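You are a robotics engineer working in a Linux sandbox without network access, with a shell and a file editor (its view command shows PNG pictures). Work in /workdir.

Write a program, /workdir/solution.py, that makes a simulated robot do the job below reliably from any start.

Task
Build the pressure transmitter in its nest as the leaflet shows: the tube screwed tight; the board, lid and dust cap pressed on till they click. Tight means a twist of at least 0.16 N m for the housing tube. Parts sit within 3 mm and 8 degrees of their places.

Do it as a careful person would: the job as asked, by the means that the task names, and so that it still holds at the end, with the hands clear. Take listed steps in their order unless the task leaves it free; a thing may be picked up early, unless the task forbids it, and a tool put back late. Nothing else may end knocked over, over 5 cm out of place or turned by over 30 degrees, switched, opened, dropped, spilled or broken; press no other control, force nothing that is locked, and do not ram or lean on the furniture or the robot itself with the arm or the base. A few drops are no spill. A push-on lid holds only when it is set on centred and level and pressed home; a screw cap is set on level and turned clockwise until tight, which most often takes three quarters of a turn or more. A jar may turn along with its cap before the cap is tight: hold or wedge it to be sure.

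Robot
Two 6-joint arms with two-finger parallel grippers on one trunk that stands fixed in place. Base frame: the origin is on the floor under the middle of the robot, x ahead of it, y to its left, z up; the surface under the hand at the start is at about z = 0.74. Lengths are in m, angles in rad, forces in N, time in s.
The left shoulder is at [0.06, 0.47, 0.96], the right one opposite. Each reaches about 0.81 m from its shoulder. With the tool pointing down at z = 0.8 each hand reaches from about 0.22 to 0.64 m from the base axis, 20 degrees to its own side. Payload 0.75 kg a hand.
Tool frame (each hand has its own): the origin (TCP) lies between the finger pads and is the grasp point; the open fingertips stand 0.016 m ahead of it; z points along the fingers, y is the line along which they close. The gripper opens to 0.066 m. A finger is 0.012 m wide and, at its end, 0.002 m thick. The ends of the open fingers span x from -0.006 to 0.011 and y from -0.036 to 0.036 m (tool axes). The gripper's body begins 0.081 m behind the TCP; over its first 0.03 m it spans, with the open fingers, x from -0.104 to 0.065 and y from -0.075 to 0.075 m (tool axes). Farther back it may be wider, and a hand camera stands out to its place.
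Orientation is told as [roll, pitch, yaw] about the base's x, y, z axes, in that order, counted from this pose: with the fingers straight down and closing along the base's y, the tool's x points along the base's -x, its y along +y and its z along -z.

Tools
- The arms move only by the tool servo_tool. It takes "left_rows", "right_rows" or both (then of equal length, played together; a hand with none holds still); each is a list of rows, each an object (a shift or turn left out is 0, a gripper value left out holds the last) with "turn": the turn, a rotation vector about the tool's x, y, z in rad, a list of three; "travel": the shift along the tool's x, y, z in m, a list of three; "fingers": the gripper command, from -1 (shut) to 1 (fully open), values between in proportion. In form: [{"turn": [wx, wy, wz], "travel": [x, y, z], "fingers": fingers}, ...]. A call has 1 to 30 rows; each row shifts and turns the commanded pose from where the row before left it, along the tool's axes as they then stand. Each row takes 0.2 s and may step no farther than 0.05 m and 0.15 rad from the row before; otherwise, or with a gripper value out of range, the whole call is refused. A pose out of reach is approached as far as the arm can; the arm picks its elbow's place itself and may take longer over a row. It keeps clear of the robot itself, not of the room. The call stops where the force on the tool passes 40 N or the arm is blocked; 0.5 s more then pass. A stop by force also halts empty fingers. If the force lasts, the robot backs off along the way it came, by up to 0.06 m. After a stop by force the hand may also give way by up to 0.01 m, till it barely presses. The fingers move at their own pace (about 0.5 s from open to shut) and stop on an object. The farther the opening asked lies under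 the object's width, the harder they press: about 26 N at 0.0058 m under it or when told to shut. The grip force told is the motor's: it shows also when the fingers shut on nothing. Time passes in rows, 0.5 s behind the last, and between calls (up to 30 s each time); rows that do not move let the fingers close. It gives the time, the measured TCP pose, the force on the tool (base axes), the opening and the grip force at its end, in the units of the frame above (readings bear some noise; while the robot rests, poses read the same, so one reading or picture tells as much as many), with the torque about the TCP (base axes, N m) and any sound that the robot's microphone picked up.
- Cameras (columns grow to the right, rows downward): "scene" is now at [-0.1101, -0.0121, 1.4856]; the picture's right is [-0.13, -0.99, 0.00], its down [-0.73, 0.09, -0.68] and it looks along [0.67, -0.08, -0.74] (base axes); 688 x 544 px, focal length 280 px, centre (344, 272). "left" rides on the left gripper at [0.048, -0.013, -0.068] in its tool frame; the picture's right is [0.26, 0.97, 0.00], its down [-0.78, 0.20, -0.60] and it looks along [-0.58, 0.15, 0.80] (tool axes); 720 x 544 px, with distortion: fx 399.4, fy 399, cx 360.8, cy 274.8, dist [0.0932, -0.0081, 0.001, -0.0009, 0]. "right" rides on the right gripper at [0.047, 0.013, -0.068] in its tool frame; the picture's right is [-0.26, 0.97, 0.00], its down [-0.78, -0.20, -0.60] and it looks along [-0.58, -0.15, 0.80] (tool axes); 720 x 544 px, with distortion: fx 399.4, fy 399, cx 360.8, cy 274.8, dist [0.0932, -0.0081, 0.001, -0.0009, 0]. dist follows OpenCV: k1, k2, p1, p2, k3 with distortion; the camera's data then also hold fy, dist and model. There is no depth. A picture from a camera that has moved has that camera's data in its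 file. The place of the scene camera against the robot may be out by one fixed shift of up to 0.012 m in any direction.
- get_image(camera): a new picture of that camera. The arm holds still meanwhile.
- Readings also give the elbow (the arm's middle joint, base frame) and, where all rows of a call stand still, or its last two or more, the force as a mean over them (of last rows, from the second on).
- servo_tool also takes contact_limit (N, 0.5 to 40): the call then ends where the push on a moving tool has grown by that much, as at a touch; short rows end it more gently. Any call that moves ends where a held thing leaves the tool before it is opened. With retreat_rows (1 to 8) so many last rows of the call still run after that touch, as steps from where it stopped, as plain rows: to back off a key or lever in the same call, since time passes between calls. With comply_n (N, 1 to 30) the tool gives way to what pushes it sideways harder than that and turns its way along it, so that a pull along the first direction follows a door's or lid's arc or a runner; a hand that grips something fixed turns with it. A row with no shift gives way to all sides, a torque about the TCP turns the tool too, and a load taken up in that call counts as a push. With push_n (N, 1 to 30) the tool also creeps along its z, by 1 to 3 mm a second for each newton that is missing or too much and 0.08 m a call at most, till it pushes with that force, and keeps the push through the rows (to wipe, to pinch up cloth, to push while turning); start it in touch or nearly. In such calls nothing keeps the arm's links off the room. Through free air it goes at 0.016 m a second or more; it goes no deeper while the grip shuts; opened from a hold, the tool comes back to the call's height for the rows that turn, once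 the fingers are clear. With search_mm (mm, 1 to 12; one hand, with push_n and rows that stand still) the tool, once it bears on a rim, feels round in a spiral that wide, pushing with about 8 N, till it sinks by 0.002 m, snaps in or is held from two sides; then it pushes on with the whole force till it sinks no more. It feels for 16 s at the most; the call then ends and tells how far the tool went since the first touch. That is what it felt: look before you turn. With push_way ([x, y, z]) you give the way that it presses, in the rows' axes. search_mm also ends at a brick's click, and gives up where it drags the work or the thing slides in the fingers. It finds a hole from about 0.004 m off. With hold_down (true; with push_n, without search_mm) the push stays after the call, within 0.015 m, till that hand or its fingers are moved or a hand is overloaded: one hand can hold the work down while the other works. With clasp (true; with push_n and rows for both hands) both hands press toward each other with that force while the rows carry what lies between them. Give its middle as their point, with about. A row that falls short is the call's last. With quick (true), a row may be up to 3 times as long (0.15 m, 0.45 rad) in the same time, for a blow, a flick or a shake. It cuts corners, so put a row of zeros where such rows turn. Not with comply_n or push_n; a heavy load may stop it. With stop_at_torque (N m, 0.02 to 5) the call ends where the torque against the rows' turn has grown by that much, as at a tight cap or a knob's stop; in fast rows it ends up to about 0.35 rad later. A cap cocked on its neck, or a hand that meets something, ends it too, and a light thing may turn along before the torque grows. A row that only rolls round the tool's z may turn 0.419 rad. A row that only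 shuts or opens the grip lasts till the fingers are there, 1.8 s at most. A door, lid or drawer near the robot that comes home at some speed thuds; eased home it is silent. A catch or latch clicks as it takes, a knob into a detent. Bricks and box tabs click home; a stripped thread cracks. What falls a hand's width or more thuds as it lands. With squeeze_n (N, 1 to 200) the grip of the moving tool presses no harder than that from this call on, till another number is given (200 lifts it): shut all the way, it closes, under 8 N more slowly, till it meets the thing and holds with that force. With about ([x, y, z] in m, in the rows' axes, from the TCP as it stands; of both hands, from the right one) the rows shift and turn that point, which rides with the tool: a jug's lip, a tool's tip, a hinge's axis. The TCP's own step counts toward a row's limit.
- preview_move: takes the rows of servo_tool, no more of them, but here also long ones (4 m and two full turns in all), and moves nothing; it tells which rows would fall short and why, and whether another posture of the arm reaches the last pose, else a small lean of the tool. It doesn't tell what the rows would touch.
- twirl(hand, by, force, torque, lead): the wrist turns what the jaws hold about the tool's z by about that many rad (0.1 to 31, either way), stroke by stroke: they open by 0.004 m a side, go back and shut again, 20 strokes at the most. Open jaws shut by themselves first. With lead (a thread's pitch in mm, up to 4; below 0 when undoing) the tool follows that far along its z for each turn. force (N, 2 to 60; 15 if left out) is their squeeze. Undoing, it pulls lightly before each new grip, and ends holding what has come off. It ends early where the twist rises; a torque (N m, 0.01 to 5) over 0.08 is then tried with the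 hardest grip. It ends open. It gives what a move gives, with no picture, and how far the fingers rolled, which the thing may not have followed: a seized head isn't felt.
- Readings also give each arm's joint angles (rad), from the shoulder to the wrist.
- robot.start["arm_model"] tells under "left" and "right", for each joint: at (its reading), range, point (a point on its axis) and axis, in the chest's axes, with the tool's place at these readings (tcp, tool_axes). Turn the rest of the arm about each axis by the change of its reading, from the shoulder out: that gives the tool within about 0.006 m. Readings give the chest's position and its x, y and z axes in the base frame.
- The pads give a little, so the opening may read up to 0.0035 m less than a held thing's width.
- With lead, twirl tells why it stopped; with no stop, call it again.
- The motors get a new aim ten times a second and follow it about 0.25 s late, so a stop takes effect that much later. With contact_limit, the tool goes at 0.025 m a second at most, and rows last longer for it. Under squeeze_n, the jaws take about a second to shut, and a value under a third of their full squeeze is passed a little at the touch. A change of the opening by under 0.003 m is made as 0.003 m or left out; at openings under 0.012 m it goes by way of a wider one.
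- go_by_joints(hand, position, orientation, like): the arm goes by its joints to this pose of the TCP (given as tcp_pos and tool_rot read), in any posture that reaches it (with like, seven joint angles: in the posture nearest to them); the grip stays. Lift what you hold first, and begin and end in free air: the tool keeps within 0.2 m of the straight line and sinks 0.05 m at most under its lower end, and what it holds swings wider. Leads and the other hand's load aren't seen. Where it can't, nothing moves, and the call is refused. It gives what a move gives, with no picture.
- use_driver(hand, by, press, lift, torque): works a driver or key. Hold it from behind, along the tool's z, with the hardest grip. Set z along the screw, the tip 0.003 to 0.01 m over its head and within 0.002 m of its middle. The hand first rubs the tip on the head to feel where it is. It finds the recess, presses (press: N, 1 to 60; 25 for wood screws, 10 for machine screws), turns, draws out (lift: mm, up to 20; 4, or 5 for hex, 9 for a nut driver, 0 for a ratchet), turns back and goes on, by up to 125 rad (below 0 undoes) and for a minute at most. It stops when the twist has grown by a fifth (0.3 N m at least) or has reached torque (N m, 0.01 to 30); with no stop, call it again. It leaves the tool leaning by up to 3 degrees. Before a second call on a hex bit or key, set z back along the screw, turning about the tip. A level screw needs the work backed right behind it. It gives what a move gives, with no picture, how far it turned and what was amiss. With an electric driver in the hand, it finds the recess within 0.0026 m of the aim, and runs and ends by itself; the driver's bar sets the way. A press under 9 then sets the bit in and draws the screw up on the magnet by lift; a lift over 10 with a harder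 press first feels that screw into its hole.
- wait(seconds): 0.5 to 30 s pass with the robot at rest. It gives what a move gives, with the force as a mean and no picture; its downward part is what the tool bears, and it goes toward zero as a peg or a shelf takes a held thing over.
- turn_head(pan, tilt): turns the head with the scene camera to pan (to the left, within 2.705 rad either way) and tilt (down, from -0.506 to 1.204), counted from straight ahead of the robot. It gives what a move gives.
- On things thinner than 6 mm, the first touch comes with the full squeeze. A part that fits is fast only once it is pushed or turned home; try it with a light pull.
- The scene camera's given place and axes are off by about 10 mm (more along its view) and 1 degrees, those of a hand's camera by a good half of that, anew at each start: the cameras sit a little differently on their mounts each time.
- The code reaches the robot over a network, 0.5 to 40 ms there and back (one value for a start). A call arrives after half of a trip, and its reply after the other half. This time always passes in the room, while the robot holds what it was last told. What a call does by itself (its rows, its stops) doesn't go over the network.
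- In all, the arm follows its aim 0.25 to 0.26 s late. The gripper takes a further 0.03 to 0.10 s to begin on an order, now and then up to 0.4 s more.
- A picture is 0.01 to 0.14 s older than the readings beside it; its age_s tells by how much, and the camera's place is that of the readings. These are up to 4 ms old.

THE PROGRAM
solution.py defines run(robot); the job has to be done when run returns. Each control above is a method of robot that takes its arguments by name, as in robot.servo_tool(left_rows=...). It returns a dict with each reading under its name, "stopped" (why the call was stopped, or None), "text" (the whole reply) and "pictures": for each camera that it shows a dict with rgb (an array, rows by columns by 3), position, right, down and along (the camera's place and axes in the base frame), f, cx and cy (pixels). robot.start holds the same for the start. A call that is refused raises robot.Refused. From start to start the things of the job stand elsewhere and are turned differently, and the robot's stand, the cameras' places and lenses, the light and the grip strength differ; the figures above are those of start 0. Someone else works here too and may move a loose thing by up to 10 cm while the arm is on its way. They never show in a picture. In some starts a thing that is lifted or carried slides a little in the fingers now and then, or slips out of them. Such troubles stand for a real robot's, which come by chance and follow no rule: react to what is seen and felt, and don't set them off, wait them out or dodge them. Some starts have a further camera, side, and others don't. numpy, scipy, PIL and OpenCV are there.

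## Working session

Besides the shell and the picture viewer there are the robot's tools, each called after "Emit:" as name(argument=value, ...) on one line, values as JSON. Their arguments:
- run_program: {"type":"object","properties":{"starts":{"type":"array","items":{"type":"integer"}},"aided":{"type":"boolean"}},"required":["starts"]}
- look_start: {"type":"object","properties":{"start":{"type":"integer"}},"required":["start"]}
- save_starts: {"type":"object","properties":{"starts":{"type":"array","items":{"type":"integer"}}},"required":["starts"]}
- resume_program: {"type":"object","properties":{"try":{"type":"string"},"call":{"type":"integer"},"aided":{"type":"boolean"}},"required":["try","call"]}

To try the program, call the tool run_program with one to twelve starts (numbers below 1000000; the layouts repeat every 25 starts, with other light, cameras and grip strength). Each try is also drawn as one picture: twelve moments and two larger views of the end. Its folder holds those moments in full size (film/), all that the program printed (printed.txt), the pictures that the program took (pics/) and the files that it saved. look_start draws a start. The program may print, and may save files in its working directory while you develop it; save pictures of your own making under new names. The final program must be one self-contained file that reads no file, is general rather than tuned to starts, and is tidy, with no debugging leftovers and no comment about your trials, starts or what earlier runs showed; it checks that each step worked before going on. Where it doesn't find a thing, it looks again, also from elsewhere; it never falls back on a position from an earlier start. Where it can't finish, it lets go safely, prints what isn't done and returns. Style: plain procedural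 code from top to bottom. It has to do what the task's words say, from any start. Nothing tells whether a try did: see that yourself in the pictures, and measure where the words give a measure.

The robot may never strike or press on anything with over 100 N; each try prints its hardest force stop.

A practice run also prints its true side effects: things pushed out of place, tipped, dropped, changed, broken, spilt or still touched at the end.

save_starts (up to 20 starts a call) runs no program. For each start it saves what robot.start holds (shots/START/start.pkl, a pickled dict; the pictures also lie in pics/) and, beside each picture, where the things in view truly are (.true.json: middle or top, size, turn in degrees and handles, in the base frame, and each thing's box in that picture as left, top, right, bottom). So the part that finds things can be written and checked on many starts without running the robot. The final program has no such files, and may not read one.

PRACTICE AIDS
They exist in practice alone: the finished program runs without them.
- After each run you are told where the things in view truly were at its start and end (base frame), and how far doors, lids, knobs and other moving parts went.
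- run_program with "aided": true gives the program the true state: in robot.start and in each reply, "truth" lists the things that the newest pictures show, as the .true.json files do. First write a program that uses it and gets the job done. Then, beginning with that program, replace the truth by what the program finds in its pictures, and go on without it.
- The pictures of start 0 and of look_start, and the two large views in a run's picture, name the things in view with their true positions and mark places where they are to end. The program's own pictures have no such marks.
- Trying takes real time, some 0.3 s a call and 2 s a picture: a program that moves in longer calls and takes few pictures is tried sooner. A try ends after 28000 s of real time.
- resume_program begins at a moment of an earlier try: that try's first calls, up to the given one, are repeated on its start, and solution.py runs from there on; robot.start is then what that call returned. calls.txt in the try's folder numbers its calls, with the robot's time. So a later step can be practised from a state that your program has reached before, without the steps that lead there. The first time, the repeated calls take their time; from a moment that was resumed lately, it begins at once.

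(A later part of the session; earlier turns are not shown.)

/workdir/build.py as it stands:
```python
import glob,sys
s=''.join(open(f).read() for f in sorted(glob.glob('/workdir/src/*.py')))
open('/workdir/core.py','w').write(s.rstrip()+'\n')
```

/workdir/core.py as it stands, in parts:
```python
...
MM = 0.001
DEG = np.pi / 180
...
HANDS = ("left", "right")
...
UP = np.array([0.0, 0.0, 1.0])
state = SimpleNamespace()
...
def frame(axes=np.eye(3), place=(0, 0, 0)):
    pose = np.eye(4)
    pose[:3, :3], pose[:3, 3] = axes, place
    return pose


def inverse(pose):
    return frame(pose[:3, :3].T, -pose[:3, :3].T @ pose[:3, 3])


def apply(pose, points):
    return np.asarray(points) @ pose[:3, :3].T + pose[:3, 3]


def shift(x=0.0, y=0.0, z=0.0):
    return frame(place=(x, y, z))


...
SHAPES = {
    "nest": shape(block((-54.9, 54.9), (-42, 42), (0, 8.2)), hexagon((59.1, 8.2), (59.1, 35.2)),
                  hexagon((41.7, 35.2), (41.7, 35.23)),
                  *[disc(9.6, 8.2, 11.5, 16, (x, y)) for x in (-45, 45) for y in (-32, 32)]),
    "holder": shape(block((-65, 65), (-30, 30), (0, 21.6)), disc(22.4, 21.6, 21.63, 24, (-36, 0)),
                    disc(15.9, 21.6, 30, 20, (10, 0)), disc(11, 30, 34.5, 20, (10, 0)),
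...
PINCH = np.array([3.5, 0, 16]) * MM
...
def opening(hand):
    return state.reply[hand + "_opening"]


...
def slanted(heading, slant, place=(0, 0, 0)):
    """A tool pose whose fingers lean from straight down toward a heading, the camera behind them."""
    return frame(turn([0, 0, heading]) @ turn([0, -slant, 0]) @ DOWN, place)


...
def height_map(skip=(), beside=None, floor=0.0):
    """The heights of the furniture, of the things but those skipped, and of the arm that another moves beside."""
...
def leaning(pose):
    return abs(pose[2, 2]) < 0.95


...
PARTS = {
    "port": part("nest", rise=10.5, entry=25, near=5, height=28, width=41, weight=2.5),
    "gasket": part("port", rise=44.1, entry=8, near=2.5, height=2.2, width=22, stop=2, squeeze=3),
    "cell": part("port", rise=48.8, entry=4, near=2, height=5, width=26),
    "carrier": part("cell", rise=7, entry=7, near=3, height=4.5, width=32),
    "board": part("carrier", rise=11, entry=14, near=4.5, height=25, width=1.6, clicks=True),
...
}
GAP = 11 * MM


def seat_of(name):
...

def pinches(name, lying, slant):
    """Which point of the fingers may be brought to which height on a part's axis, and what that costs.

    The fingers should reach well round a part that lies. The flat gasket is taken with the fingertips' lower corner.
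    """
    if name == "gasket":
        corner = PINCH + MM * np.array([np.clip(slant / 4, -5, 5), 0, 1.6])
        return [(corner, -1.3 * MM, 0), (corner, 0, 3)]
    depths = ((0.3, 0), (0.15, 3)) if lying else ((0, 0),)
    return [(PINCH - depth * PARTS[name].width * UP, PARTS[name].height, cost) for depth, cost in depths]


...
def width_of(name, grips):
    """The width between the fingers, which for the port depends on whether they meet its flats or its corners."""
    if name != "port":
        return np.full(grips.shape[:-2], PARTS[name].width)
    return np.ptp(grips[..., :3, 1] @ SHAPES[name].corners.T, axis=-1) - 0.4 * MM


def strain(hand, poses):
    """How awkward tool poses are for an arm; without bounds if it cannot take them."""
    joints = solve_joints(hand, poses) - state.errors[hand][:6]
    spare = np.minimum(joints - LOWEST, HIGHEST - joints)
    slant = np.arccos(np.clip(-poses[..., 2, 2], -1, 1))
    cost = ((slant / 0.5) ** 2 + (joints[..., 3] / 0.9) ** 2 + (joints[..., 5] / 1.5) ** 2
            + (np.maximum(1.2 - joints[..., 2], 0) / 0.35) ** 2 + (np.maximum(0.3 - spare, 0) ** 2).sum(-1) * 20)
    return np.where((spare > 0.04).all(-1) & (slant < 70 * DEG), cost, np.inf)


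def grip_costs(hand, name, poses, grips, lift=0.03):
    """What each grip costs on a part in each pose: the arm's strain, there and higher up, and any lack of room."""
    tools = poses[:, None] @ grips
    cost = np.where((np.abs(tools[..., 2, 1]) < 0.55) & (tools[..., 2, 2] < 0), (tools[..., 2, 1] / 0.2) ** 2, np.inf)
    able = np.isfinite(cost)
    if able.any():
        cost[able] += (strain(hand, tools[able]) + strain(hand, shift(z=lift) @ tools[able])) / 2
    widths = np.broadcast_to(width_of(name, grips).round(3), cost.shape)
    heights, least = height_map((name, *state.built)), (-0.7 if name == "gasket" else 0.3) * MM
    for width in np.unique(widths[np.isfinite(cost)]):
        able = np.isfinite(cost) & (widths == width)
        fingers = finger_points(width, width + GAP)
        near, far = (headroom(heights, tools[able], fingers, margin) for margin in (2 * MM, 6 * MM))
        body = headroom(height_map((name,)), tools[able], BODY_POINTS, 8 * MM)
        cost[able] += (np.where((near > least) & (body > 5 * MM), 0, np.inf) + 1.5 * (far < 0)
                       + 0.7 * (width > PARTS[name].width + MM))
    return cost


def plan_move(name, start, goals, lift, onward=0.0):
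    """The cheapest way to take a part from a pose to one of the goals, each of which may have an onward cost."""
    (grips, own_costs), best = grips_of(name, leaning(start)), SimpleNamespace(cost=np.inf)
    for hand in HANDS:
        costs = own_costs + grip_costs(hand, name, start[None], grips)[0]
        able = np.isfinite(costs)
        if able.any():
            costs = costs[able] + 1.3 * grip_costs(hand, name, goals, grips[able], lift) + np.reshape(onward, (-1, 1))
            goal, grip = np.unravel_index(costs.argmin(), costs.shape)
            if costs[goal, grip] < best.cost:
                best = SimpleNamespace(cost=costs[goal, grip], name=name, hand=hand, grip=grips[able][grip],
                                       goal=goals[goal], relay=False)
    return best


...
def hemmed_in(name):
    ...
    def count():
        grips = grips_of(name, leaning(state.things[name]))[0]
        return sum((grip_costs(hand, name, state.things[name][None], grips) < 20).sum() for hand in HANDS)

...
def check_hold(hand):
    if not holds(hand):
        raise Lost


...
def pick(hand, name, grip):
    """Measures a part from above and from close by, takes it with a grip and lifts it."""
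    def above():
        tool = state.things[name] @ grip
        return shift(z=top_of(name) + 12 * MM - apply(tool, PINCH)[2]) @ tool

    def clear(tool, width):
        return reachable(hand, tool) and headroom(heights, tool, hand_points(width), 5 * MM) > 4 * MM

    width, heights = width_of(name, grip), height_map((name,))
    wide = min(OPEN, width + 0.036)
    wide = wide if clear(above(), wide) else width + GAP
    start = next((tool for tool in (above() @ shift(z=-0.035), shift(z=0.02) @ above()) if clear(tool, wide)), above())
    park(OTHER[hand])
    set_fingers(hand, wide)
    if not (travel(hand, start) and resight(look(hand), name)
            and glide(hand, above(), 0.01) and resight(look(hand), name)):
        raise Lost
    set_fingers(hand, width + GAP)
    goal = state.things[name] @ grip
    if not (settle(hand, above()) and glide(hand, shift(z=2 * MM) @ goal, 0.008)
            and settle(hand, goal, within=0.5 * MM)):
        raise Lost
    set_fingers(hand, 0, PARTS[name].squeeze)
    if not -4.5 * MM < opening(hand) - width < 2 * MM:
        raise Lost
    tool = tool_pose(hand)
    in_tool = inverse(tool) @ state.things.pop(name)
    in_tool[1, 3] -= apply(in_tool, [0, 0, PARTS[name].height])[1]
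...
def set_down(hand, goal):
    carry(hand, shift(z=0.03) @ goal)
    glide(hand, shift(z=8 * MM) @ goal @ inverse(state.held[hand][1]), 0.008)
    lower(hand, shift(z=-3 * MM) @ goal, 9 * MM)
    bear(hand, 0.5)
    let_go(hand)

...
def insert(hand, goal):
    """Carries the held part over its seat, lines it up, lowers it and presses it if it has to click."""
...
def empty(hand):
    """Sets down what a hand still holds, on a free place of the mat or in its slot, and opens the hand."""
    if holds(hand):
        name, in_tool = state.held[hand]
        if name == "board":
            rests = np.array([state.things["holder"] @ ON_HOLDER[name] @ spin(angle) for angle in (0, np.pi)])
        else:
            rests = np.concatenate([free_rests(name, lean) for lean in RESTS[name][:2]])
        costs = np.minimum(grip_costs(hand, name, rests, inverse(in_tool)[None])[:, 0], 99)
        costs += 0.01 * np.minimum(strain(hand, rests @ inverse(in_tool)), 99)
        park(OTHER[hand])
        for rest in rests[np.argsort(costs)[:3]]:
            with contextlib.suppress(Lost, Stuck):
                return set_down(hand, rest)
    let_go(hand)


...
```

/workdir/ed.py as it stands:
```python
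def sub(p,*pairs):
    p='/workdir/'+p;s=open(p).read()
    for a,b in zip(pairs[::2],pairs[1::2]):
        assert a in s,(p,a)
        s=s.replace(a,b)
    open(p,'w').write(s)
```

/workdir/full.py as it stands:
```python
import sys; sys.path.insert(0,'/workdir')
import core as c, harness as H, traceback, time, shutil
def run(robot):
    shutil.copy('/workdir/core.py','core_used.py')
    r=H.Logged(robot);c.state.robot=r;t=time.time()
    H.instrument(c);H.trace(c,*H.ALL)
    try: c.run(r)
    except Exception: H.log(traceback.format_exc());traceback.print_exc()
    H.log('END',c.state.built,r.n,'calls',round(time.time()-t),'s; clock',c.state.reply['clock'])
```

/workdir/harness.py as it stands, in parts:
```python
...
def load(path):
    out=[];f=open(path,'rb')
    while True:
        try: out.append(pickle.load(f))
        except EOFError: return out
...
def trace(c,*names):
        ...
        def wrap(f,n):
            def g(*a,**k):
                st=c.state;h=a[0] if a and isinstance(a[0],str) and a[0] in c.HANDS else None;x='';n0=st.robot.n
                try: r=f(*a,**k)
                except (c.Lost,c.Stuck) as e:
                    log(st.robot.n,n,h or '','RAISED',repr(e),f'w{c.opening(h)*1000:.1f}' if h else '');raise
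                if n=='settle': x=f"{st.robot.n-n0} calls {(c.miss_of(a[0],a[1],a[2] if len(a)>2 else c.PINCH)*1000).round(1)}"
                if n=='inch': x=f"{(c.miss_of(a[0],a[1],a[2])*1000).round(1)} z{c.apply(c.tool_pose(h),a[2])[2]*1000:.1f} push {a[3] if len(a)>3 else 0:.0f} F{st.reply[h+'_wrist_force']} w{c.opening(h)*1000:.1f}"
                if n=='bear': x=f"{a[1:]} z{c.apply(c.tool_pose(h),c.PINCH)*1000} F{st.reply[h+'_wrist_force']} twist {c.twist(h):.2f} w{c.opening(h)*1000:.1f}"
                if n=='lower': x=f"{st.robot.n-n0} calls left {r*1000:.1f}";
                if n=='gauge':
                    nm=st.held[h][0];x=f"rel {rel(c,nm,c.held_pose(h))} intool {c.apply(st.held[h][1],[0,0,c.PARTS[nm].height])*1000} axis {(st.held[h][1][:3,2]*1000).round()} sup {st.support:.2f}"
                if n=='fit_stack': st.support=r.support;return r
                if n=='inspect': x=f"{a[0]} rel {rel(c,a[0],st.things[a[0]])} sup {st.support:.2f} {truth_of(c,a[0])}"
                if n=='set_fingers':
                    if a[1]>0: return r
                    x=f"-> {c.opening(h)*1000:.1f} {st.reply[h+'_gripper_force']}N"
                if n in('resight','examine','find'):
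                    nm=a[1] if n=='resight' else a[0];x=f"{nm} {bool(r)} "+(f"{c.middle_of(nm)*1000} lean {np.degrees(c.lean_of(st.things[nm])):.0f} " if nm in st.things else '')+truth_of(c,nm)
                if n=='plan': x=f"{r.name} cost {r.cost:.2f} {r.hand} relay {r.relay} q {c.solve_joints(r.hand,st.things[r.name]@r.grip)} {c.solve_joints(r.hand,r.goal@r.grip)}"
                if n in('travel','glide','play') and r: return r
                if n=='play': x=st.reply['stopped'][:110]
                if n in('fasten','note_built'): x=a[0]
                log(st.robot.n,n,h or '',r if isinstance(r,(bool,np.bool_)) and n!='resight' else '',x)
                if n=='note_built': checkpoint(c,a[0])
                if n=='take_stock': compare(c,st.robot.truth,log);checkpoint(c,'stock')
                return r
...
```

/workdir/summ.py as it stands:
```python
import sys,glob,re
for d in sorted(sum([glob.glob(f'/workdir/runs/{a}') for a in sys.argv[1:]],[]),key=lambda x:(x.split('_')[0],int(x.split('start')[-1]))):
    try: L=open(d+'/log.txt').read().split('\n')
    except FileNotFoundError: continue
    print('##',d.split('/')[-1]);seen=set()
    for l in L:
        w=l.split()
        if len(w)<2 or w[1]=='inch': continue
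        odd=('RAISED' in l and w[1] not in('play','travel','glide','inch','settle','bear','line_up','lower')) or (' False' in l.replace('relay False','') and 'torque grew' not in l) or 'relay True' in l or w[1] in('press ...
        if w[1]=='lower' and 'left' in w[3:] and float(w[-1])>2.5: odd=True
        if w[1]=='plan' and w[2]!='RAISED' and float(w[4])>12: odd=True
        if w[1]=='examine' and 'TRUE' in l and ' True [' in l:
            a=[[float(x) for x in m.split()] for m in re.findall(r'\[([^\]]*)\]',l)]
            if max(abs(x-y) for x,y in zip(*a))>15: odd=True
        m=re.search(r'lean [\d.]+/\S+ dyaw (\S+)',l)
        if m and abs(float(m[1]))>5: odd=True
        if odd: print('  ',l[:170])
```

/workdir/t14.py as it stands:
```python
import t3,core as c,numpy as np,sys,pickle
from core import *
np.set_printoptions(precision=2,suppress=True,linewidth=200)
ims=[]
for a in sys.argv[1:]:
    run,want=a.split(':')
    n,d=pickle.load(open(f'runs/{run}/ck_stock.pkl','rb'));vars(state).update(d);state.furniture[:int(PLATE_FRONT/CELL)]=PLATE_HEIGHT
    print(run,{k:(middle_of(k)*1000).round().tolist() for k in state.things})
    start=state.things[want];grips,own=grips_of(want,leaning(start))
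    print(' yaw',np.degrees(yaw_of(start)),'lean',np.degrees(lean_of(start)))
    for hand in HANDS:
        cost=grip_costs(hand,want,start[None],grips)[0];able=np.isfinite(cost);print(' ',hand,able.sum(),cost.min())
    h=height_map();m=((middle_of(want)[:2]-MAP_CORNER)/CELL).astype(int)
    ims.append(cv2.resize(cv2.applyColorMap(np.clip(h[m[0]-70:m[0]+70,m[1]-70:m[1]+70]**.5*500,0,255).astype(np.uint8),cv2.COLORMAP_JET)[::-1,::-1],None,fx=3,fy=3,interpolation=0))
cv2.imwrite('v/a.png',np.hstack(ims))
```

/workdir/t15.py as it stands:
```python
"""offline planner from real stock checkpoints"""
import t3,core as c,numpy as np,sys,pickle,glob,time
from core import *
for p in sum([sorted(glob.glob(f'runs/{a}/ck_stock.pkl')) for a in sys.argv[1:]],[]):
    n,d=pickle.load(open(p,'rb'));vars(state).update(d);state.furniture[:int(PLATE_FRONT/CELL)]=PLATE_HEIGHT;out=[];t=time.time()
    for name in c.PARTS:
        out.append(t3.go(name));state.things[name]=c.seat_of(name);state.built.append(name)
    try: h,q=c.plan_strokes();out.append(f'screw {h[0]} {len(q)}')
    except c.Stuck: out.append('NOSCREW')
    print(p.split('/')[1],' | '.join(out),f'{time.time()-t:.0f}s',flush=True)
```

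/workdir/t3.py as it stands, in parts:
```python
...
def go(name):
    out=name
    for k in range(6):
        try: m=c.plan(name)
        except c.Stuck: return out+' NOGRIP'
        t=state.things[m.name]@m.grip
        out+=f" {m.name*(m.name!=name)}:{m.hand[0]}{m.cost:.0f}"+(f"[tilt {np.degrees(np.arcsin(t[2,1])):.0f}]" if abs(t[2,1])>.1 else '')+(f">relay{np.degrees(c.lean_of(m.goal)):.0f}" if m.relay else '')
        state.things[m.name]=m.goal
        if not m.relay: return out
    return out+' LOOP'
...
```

```bash
cd /workdir && python3 - <<'EOF'
import re
s=open('src/70_plan.py').read()
a=s.index('def pinches(');b=s.index('def strain(')
s=s[:a]+'''def pinches(name, lying, azimuth, slant):
    """The ways to pinch a part from a direction: a point of the tool, its place on the part, the width and a cost.

    The fingers should reach well round a part that lies, and stay above the foot of one that stands. The flat gasket
    is taken with the lower corner of the fingertips. The carrier can also be taken by its posts.
    """
    height, width, cost = PARTS[name].height, PARTS[name].width, 0
    if name == "gasket":
        corner = PINCH + MM * np.array([np.clip(slant / 4, -5, 5), 0, 1.6])
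        return [(corner, -1.3 * MM * UP, width, 0), (corner, 0 * UP, width, 3)]
    if name == "port" and azimuth % 60 == 0:
        width, cost = 47.4 * MM, 0.7
    if lying:
        return [(PINCH - share * width * UP, height * UP, width, cost + more) for share, more in ((0.3, 0), (0.15, 3))]
    height = max(height, (0.8 + 5 * abs(np.sin(slant * DEG)) + 1.8 * np.cos(slant * DEG)) * MM)
    ways = [(PINCH, height * UP, width, cost)]
    if name == "carrier" and azimuth % 180 == 90:
        ways.append((PINCH, 18 * MM * UP, 29.4 * MM, 3))
    if name == "carrier" and azimuth % 180 == 0:
        ways += [(PINCH, MM * np.array([x, 0, 18]), 7.9 * MM, 5) for x in (-12.1, 12.1)]
    return ways


@functools.cache
def grips_of(name, lying):
    """The grips in which the fingers can hold a part, with the tool's pose in the part's frame."""
    grips = []
    for azimuth, slant in itertools.product(range(0, 360, {"board": 180, "port": 30}.get(name, 15)), range(-180, 180, 6)):
        for point, place, width, cost in pinches(name, lying, azimuth, slant):
            tool = slanted(azimuth * DEG, slant * DEG, place) @ shift(*-point)
            if apply(inverse(tool), SHAPES[name].corners)[:, 2].min() > -0.058:
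                grips.append((tool, width, cost))
    return np.array(grips, GRIP)


'''+s[b:]
open('src/70_plan.py','w').write(s)
from ed import sub
sub('src/70_plan.py',
'GAP = 11 * MM\n','GAP = 11 * MM\nGRIP = np.dtype([("tool", float, (4, 4)), ("width", float), ("cost", float)])\n',
'    tools = poses[:, None] @ grips\n','    tools = poses[:, None] @ grips["tool"]\n',
'''    widths = np.broadcast_to(width_of(name, grips).round(3), cost.shape)
''','''    widths = np.broadcast_to(grips["width"], cost.shape)
''',
'''        cost[able] += (np.where((near > least) & (body > 5 * MM), 0, np.inf) + 1.5 * (far < 0)
                       + 0.7 * (width > PARTS[name].width + MM))
''','''        cost[able] += np.where((near > least) & (body > 5 * MM), 0, np.inf) + 1.5 * (far < least - MM)
''',
'''    (grips, own_costs), best = grips_of(name, leaning(start)), SimpleNamespace(cost=np.inf)
    for hand in HANDS:
        costs = own_costs + grip_costs''','''    grips, best = grips_of(name, leaning(start)), SimpleNamespace(cost=np.inf)
    for hand in HANDS:
        costs = grips["cost"] + grip_costs''',
'grips = grips_of(name, leaning(state.things[name]))[0]','grips = grips_of(name, leaning(state.things[name]))')
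sub('src/80_handle.py',
'''        tool = state.things[name] @ grip
''','''        tool = state.things[name] @ grip["tool"]
''','width, heights = width_of(name, grip), height_map((name,))','width, heights = grip["width"], height_map((name,))',
'goal = state.things[name] @ grip\n','goal = state.things[name] @ grip["tool"]\n')
sub('src/90_run.py','''        costs = np.minimum(grip_costs(hand, name, rests, inverse(in_tool)[None])[:, 0], 99)
        costs += 0.01''','''        grip = np.array([(inverse(in_tool), opening(hand), 0)], GRIP)
        costs = np.minimum(grip_costs(hand, name, rests, grip)[:, 0], 99)
        costs += 0.01''')
sub('t3.py','state.things[m.name]@m.grip','state.things[m.name]@m.grip["tool"]','''out+=f" {m.name*(m.name!=name)}:{m.hand[0]}{m.cost:.0f}"''','''out+=f" {m.name*(m.name!=name)}:{m.hand[0]}{m.cost:.0f}"+(f"(w{m.grip['width']*1000:.0f})" if m.grip['cost']>1 else '')''')
sub('harness.py','st.things[r.name]@r.grip)}','st.things[r.name]@r.grip["tool"])}'.replace('"',"'"),'r.goal@r.grip)}',"r.goal@r.grip['tool'])} w{r.grip['width']*1000:.0f}")
EOF
python3 build.py; python3 - <<'EOF'
import sys;sys.path.insert(0,'/workdir')
from core import *
for az in (0,30,60,90):
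    g=slanted(az*DEG,0);print(az,np.ptp(g[:3,1]@SHAPES['port'].corners.T))
EOF
python3 t15.py '032*' '033*' | cut -c1-250
```

```text
0 0.04780460228890101
30 0.0414
60 0.047804602288901016
90 0.041400000000000006
032_start12 port :l8 | gasket :l6 | cell :l3 | carrier :r1 | board :r5 | tube :r20(w40)[tilt -15]>relay91 :r9 | lid :r0 | cap :r1 | screw r 25 4s
032_start3 port :l1>relay0 :r0 | gasket :r2 | cell :r2 | carrier :l5 | board :r1 | tube :r10>relay91 :r9 | lid :r0 | cap :r0 | screw r 29 5s
033_start14 port tube:l21>relay91 :l3 | gasket :l4 | cell :l4 | carrier :r12 | board :l5 | tube :r8 | lid :l5 | cap :l2 | screw l 19 3s
033_start2 port tube:l20>relay91 :l1 | gasket :l2 | cell :l2 | carrier :l6(w29) | board :l2 | tube :l10 | lid :r11 | cap :l2 | screw l 25 2s
033_start20 port :l24>relay90 :l18>relay0 :l8 | gasket :l5 | cell :r2 | carrier :l4 | board :l7 | tube :r11 | lid :r3 | cap :r4 | screw r 13 7s
033_start4 port :l8 | gasket :l5 | cell :l3 | carrier :l3 | board :l10 | tube :l9>relay91 :l8 | lid :r10 | cap :r10 | screw l 13 3s
033_start7 port NOGRIP | gasket :l5 | cell :l5 | carrier :l4 | board :r7 | tube :r26(w40)[tilt 15]>relay91 :r9 | lid :r3 | cap :r5 | screw r 13 6s
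033_start8 port lid:l6>relay0 :l28(w47)[tilt -9]>relay90 :l12>relay0 :r2 | gasket :l3 | cell :r1 | carrier :l3 | board :l3 | tube :r17(w40)[tilt 15] | lid :r1 | cap :r1 | screw r 19 11s
```

```bash
cd /workdir && python3 - <<'EOF'
from ed import sub
sub('src/90_run.py','''            with contextlib.suppress(Lost, Stuck):
                return set_down(hand, rest)
''','''            with contextlib.suppress(Lost, Stuck):
                check_hold(hand)
                return set_down(hand, rest)
''')
EOF
python3 build.py; python3 -m pyflakes core.py 2>/dev/null; cp full.py solution.py
```

```text
(no output)
```

Emit:
run_program(starts=[2,8,14,20,5,6], aided=true)

```text
start 2: the program ran to its end; ended at 533 s after 340 calls; force stops 0; side effects: none; picture: runs/039_start2/film.png
truly, at the start (base frame, m): pressure port middle [0.399, 0.102, 0.766], turned 15.0 degrees; sealing gasket middle [0.501, 0.256, 0.772], turned -81.0 degrees; measuring cell middle [0.607, 0.18, 0.747], turned -77.0 degrees; board carrier middle [0.558, 0.077, 0.752], turned 55.0 degrees; circuit board middle [0.507, 0.221, 0.781], turned -81.0 degrees; housing tube middle [0.565, -0.004, 0.761], turned -27.0 degrees; connector lid middle [0.518, -0.179, 0.754], turned 6.0 degrees; dust cap middle [0.447, -0.019, 0.748], turned -178.0 degrees; parts holder middle [0.5, 0.266, 0.757], turned -81.0 degrees
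truly, at the end (base frame, m): pressure port middle [0.5, 0.099, 0.777], turned 30.0 degrees; sealing gasket middle [0.501, 0.099, 0.797], turned -90.0 degrees; measuring cell middle [0.501, 0.099, 0.806], turned -92.0 degrees; board carrier middle [0.501, 0.099, 0.819], turned 92.0 degrees; circuit board middle [0.501, 0.099, 0.836], turned -88.0 degrees; housing tube middle [0.651, -0.143, 0.761], turned 65.0 degrees; connector lid middle [0.518, -0.179, 0.754], turned 6.0 degrees; dust cap middle [0.447, -0.019, 0.748], turned -178.0 degrees; parts holder middle [0.501, 0.265, 0.757], turned -80.0 degrees
Stopped: no grip was found on the tube. Not done: tube, lid, cap.

start 8: the program ran to its end; ended at 1104 s after 716 calls; force stops 0; side effects: none; picture: runs/039_start8/film.png
truly, at the start (base frame, m): pressure port middle [0.251, 0.208, 0.764], turned 75.0 degrees; sealing gasket middle [0.379, 0.185, 0.772], turned -64.0 degrees; measuring cell middle [0.341, 0.02, 0.747], turned 51.0 degrees; board carrier middle [0.339, 0.33, 0.752], turned -67.0 degrees; circuit board middle [0.394, 0.153, 0.781], turned -64.0 degrees; housing tube middle [0.541, -0.104, 0.761], turned -55.0 degrees; connector lid middle [0.534, 0.01, 0.754], turned -133.0 degrees; dust cap middle [0.497, -0.198, 0.748], turned -172.0 degrees; parts holder middle [0.374, 0.194, 0.757], turned -64.0 degrees; transmitter leaflet middle [0.738, 0.064, 0.873], turned -81.0 degrees
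truly, at the end (base frame, m): pressure port middle [0.45, 0.0, 0.777], turned 148.0 degrees; housing tube middle [0.45, 0.0, 0.825], turned 164.0 degrees; connector lid middle [0.45, 0.0, 0.873], turned -165.0 degrees; dust cap middle [0.45, 0.0, 0.883], turned -154.0 degrees; parts holder middle [0.375, 0.194, 0.757], turned -63.0 degrees

start 14: the program ran to its end; ended at 989 s after 622 calls; force stops 0; side effects: none; picture: runs/039_start14/film.png
truly, at the start (base frame, m): pressure port middle [0.397, 0.067, 0.766], turned -92.0 degrees; sealing gasket middle [0.372, 0.184, 0.772], turned -99.0 degrees; measuring cell middle [0.452, -0.026, 0.747], turned -76.0 degrees; board carrier middle [0.611, -0.027, 0.752], turned 113.0 degrees; circuit board middle [0.367, 0.149, 0.781], turned -99.0 degrees; housing tube middle [0.621, 0.072, 0.761], turned -22.0 degrees; connector lid middle [0.374, -0.143, 0.754], turned -95.0 degrees; dust cap middle [0.506, 0.178, 0.748], turned -68.0 degrees; parts holder middle [0.374, 0.194, 0.757], turned -99.0 degrees
truly, at the end (base frame, m): pressure port middle [0.5, 0.05, 0.777], turned -92.0 degrees; housing tube middle [0.5, 0.05, 0.825], turned -156.0 degrees; connector lid middle [0.5, 0.05, 0.873], turned -80.0 degrees; dust cap middle [0.5, 0.05, 0.883], turned -86.0 degrees; parts holder middle [0.375, 0.193, 0.757], turned -98.0 degrees

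start 20: the program ran to its end; ended at 1036 s after 697 calls; force stops 0; side effects: none; picture: runs/039_start20/film.png
truly, at the start (base frame, m): pressure port middle [0.485, 0.198, 0.76], turned 79.0 degrees; sealing gasket middle [0.575, 0.212, 0.772], turned -63.0 degrees; measuring cell middle [0.556, -0.085, 0.747], turned 99.0 degrees; board carrier middle [0.492, 0.098, 0.752], turned 154.0 degrees; circuit board middle [0.59, 0.18, 0.781], turned -63.0 degrees; housing tube middle [0.39, -0.008, 0.761], turned -146.0 degrees; connector lid middle [0.485, -0.12, 0.754], turned -60.0 degrees; dust cap middle [0.465, -0.178, 0.748], turned -88.0 degrees; parts holder middle [0.57, 0.221, 0.757], turned -63.0 degrees
truly, at the end (base frame, m): pressure port middle [0.5, 0.0, 0.777], turned 149.0 degrees; housing tube middle [0.5, 0.0, 0.825], turned 179.0 degrees; connector lid middle [0.5, 0.0, 0.873], turned -61.0 degrees; dust cap middle [0.5, 0.0, 0.883], turned -88.0 degrees; parts holder middle [0.57, 0.22, 0.757], turned -63.0 degrees

start 5: the program ran to its end; ended at 904 s after 592 calls; force stops 0; side effects: none; picture: runs/039_start5/film.png
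truly, at the start (base frame, m): pressure port middle [0.561, 0.115, 0.766], turned 52.0 degrees; sealing gasket middle [0.362, 0.168, 0.772], turned -100.0 degrees; measuring cell middle [0.506, 0.235, 0.747], turned -155.0 degrees; board carrier middle [0.522, 0.305, 0.752], turned 88.0 degrees; circuit board middle [0.356, 0.133, 0.781], turned -100.0 degrees; housing tube middle [0.43, -0.073, 0.761], turned -108.0 degrees; connector lid middle [0.542, -0.104, 0.754], turned -63.0 degrees; dust cap middle [0.523, -0.25, 0.748], turned -11.0 degrees; parts holder middle [0.364, 0.178, 0.757], turned -100.0 degrees
truly, at the end (base frame, m): pressure port middle [0.45, 0.05, 0.777], turned 28.0 degrees; housing tube middle [0.45, 0.05, 0.825], turned -107.0 degrees; connector lid middle [0.45, 0.05, 0.873], turned -50.0 degrees; dust cap middle [0.45, 0.05, 0.883], turned 20.0 degrees; parts holder middle [0.365, 0.175, 0.757], turned -99.0 degrees

start 6: the program ran to its end; ended at 1013 s after 649 calls; force stops 0; side effects: none; picture: runs/039_start6/film.png
truly, at the start (base frame, m): pressure port middle [0.465, 0.131, 0.766], turned -159.0 degrees; sealing gasket middle [0.492, 0.24, 0.772], turned -73.0 degrees; measuring cell middle [0.589, 0.248, 0.747], turned 109.0 degrees; board carrier middle [0.558, 0.123, 0.752], turned -140.0 degrees; circuit board middle [0.502, 0.207, 0.781], turned -73.0 degrees; housing tube middle [0.436, -0.182, 0.761], turned -147.0 degrees; connector lid middle [0.55, -0.008, 0.754], turned -133.0 degrees; dust cap middle [0.299, 0.032, 0.748], turned -71.0 degrees; parts holder middle [0.489, 0.25, 0.757], turned -73.0 degrees
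truly, at the end (base frame, m): pressure port middle [0.45, 0.05, 0.777], turned 89.0 degrees; housing tube middle [0.45, 0.05, 0.825], turned -135.0 degrees; connector lid middle [0.45, 0.05, 0.873], turned -116.0 degrees; dust cap middle [0.45, 0.05, 0.883], turned -57.0 degrees; parts holder middle [0.49, 0.249, 0.757], turned -72.0 degrees
```

```bash
cd /workdir && python3 summ.py '039*'; grep -n "tube" runs/039_start2/log.txt | cut -c1-200
```

```text
## 039_start2
   65 plan   tube cost 24.69 left relay True q [-0.8   1.15  0.8   0.44  0.54 -0.64] [-0.34  0.66  1.85 -0.88  1.01  2.38] w40
   83 set_down left RAISED Lost() w0.0
   88 examine   tube False TRUE [ 651 -143  761] yaw 65.0 tilt 91
   93 find   tube True [ 664.33 -141.24  759.3 ] lean 90 TRUE [ 651 -143  761] yaw 65.0 tilt 91
   340 plan  RAISED Stuck('no grip was found on the tube') 
   END ['port', 'gasket', 'cell', 'carrier', 'board'] 340 calls 497 s; clock 532.7
## 039_start5
   325 plan   tube cost 12.08 right relay False q [0.66 0.71 1.81 1.68 0.39 1.  ] [ 0.81  0.81  1.31  0.98  0.44 -1.28] w40
   583 press_with_tips right  
   END ['port', 'gasket', 'cell', 'carrier', 'board', 'tube', 'lid', 'cap'] 592 calls 989 s; clock 904.0
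## 039_start6
   port     [0.4  0.18 0.76] [ 0.36  1.74 -2.17] lean 90.0/90 dyaw -89.8
   65 plan   port cost 17.32 left relay True q [-0.73  0.55  1.88  0.08  0.51 -0.25] [-1.12  0.98  1.01  0.14  0.99 -0.66] w47
   88 lower left  8 calls left 2.6
   95 fasten  False port
   98 plan   port cost 10.45 left relay True q [-1.22  0.84  1.48  1.14  0.5  -1.65] [-1.03  0.84  1.54  0.73  1.33  0.67] w47
   138 fasten  False port
   381 plan   tube cost 10.11 right relay True q [0.65 0.75 1.45 0.01 1.03 0.07] [0.66 0.58 1.78 0.12 0.81 1.1 ] w40
   409 fasten  False tube
   END ['port', 'gasket', 'cell', 'carrier', 'board', 'tube', 'lid', 'cap'] 649 calls 1043 s; clock 1012.5
## 039_start8
   port     [0.25 0.21 0.76] [ 3.56 -5.62 -1.7 ] lean 142.9/143 dyaw 154.9
   65 plan   lid cost 6.38 left relay True q [-0.81  1.15  0.7   0.15  0.9  -0.36] [-1.12  0.86  1.28  0.05  0.59 -0.11] w40
   100 plan   port cost 28.49 left relay True q [-1.04  0.56  1.88  0.16  1.07  0.87] [-0.76  0.83  1.41  0.67  1.17 -2.16] w47
   133 fasten  False port
   136 plan   port cost 12.18 left relay True q [-0.23  0.96  1.28 -0.79  1.35  2.29] [-0.8   0.96  1.2  -0.5   1.54 -0.64] w47
   168 fasten  False port
   424 plan   tube cost 16.70 right relay False q [0.37 1.14 0.86 0.84 1.24 0.92] [ 1.1   0.82  1.26 -1.01  0.91  1.71] w40
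   707 press_with_tips right  
   END ['port', 'gasket', 'cell', 'carrier', 'board', 'tube', 'lid', 'cap'] 716 calls 1139 s; clock 1103.7
## 039_start14
   52 examine   tube True [636.68  73.05 760.12] lean 90 TRUE [621  72 761] yaw -22.0 tilt 91
   65 plan   tube cost 21.11 left relay True q [-0.66  1.14  0.84  0.43  0.49  2.53] [-1.21  0.8   1.57  1.22  0.46  1.41] w40
   END ['port', 'gasket', 'cell', 'carrier', 'board', 'tube', 'lid', 'cap'] 622 calls 1024 s; clock 989.3
## 039_start20
   port     [0.48 0.2  0.76] [ 4.81 -3.   -0.93] lean 90.2/90 dyaw 90.0
   65 plan   port cost 22.29 left relay True q [-0.7   0.64  1.93  1.86  0.35 -2.27] [-1.03  0.84  1.54  0.73  1.33  0.67] w47
   101 fasten  False port
   530 settle right False 5 calls [ 1.7  2.2  3.7  8.9 -5.6  3.2]
   538 settle right False 4 calls [ 0.6  0.7 -5.  -4.1  3.1 -5.1]
   547 settle right False 5 calls [  3.1   2.6   6.8   9.6 -13.3  -0.9]
   END ['port', 'gasket', 'cell', 'carrier', 'board', 'tube', 'lid', 'cap'] 697 calls 1084 s; clock 1036.1
5:56 examine   tube True [578.72  -2.43 759.01] lean 90 TRUE [565  -4 761] yaw -27.0 tilt 91
14:tube     [ 0.56 -0.    0.76] [13.72  1.57 -1.99] lean 90.3/91 dyaw 0.4
19:65 plan   tube cost 24.69 left relay True q [-0.8   1.15  0.8   0.44  0.54 -0.64] [-0.34  0.66  1.85 -0.88  1.01  2.38] w40
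20:68 resight   tube True [577.43  -1.09 759.94] lean 91 TRUE [565  -4 761] yaw -27.0 tilt 91
21:70 resight   tube True [577.73  -0.91 760.11] lean 91 TRUE [565  -4 761] yaw -27.0 tilt 91
39:88 examine   tube False TRUE [ 651 -143  761] yaw 65.0 tilt 91
40:93 examine   tube True [ 664.33 -141.24  759.3 ] lean 90 TRUE [ 651 -143  761] yaw 65.0 tilt 91
41:93 find   tube True [ 664.33 -141.24  759.3 ] lean 90 TRUE [ 651 -143  761] yaw 65.0 tilt 91
239:340 plan  RAISED Stuck('no grip was found on the tube') 
```

View /workdir/runs/039_start2/film.png

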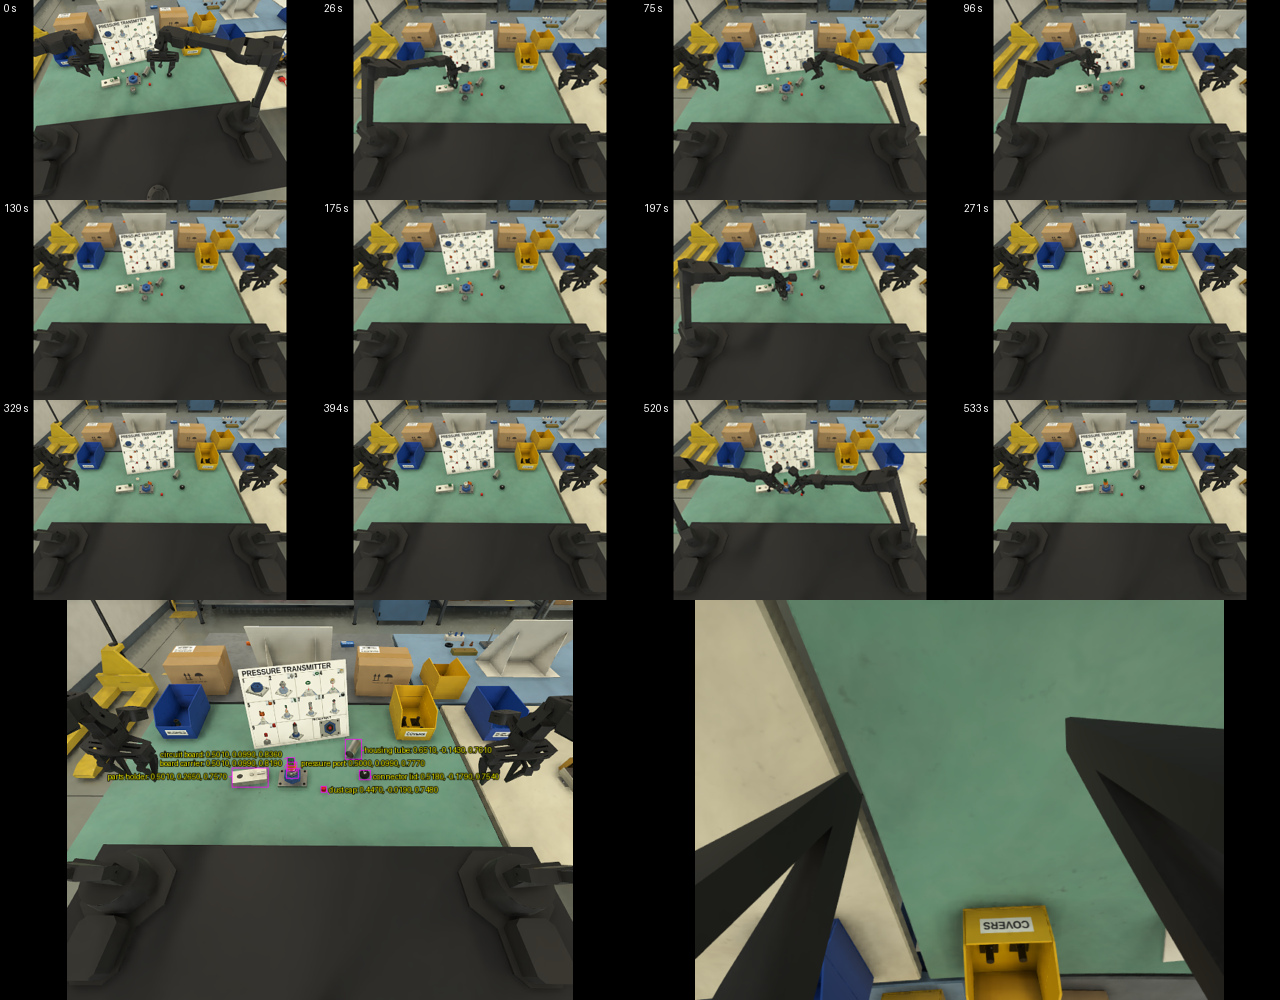

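```bash
cd /workdir && sed -n 19,38p runs/039_start2/log.txt | cut -c1-200; python3 - <<'EOF'
import sys;sys.path.insert(0,'/workdir')
import harness as H,numpy as np
L=H.load('runs/039_start2/replies.pkl')
for i in range(78,86):
    n,k,r=L[i];print(i,n,len(k.get('left_rows',[])),r['clock'],r['left_tcp_pos'],r['left_opening'],r['left_gripper_force'],r['stopped'],r['text'].partition('heard:')[2][:40])
EOF
sed -i "s/runs\/{run}\/ck_stock.pkl/runs\/{run}\/ck_{ck}.pkl/; s/run,want=a.split(':')/run,ck,want=a.split(':')/" t14.py; python3 t14.py 039_start2:board:tube
```

```text
65 plan   tube cost 24.69 left relay True q [-0.8   1.15  0.8   0.44  0.54 -0.64] [-0.34  0.66  1.85 -0.88  1.01  2.38] w40
68 resight   tube True [577.43  -1.09 759.94] lean 91 TRUE [565  -4 761] yaw -27.0 tilt 91
70 resight   tube True [577.73  -0.91 760.11] lean 91 TRUE [565  -4 761] yaw -27.0 tilt 91
72 inch left True [-0.4  0.5 -2.1  0.3 -2.7 -3.2] z795.6 push 0 F[1.6, -1.4, -0.1] w51.0
73 inch left True [-0.6  0.6 -1.6  1.5  0.6 -0.6] z795.1 push 0 F[6.4, -5.3, 0.4] w51.0
74 inch left True [  1.8  -0.1   2.1  -3.6 -10.8   0.8] z791.3 push 0 F[-4.5, 3.6, 2.4] w51.0
75 inch left True [ 0.6 -0.   1.3 -4.5 -4.3  2.6] z792.2 push 0 F[0.8, -1.2, -0.8] w51.0
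75 settle left True 4 calls [ 0.6 -0.   1.3 -4.5 -4.3  2.6]
77 inch left True [-0.5 -0.4  0.2 -1.8  1.9  4. ] z755.2 push 0 F[7.5, -7.5, -0.7] w51.0
78 inch left True [-0.8 -0.2 -2.3 -1.6  0.7 -9.2] z757.8 push 0 F[4.7, -5.8, -0.9] w51.0
79 inch left True [ 0.3 -0.6  0.6 -1.7  1.4 -5.1] z754.9 push 0 F[5.0, -5.5, -0.5] w51.0
80 inch left True [ 0.2  0.3 -0.2 -2.5  2.7  0.7] z755.7 push 0 F[-6.1, 6.2, -0.5] w51.0
80 settle left True 4 calls [ 0.2  0.3 -0.2 -2.5  2.7  0.7]
81 set_fingers left True -> 39.5 32.9N
82 pick left  
83 HEARD  thud
83 play left RAISED Lost() w0.0
83 travel left RAISED Lost() w0.0
83 set_down left RAISED Lost() w0.0
85 empty left  
78 servo_tool 2 150.9 [0.5763, 0.0041, 0.7673] 0.051 0.0 None 
79 servo_tool 2 151.9 [0.5753, 0.0045, 0.7644] 0.051 0.0 None 
80 servo_tool 2 152.8 [0.5754, 0.0035, 0.7651] 0.051 0.0 None 
81 servo_tool 1 154.3 [0.5754, 0.0035, 0.7653] 0.0395 32.9 None 
82 servo_tool 10 156.9 [0.5741, 0.0037, 0.7931] 0.0395 32.9 None 
83 servo_tool 27 159.7 [0.5628, 0.0521, 0.872] 0.0 22.8 stopped in row 7 (left hand): the held thing left the tool; the commanded pose is now the measured one  thud
stopped in row 7 (left hand): the 
84 servo_tool 1 161.1 [0.562, 0.0523, 0.8717] 0.011 0.0 None 
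85 servo_tool 14 164.5 [0.5622, 0.0501, 0.9378] 0.011 0.0 None 
039_start2 {'nest': [511.0, 102.0, 757.0], 'holder': [510.0, 268.0, 756.0], 'cap': [457.0, -18.0, 748.0], 'lid': [530.0, -178.0, 754.0], 'tube': [664.0, -141.0, 759.0], 'port': [512.0, 101.0, 775.0], 'gasket': [511.0, 102.0, 795.0], 'cell': [512.0, 101.0, 805.0], 'carrier': [512.0, 101.0, 817.0], 'board': [512.0, 101.0, 834.0]}Traceback (most recent call last):
  File "/workdir/t14.py", line 9, in <module>
    start=state.things[want];grips,own=grips_of(want,leaning(start))
                             ^^^^^^^^^
ValueError: too many values to unpack (expected 2)
```

View /workdir/v/a.png

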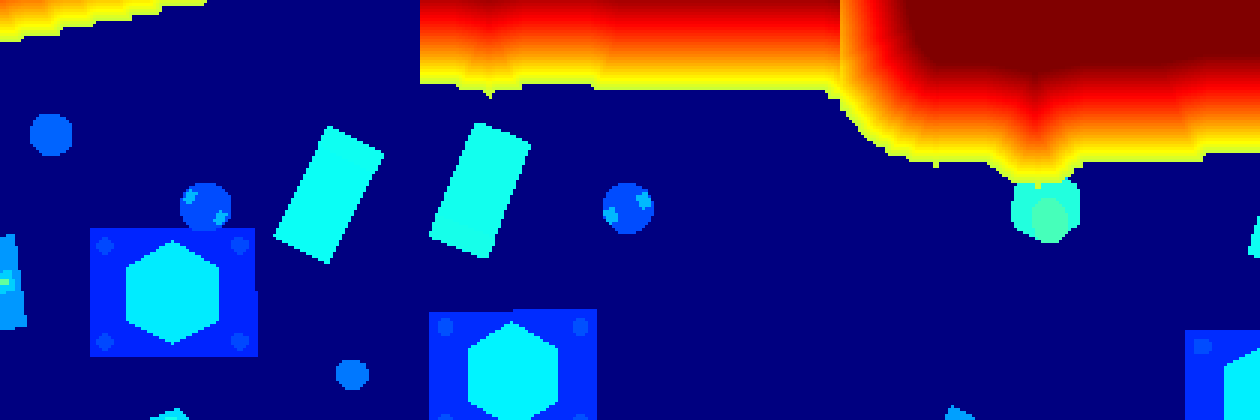

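```bash
cd /workdir && sed -i 's/grips,own=grips_of/grips=grips_of/' t14.py && python3 t14.py 039_start2:board:tube; grep -n "RAISED\|HEARD" runs/033_start2/log.txt | head -5
```

```text
039_start2 {'nest': [511.0, 102.0, 757.0], 'holder': [510.0, 268.0, 756.0], 'cap': [457.0, -18.0, 748.0], 'lid': [530.0, -178.0, 754.0], 'tube': [664.0, -141.0, 759.0], 'port': [512.0, 101.0, 775.0], 'gasket': [511.0, 102.0, 795.0], 'cell': [512.0, 101.0, 805.0], 'carrier': [512.0, 101.0, 817.0], 'board': [512.0, 101.0, 834.0]}
 yaw 159.10666151662645 lean 90.34014212359514
  left 0 inf
  right 0 inf
222:351 insert left RAISED Lost() w21.0
224:351 set_down left RAISED Stuck('there is no free way for the gasket') w21.0
225:351 empty left RAISED Stuck('there is no free way for the gasket') w21.0
227:351 set_down left RAISED Stuck('there is no free way for the gasket') w21.0
228:351 empty left RAISED Stuck('there is no free way for the gasket') w21.0
```

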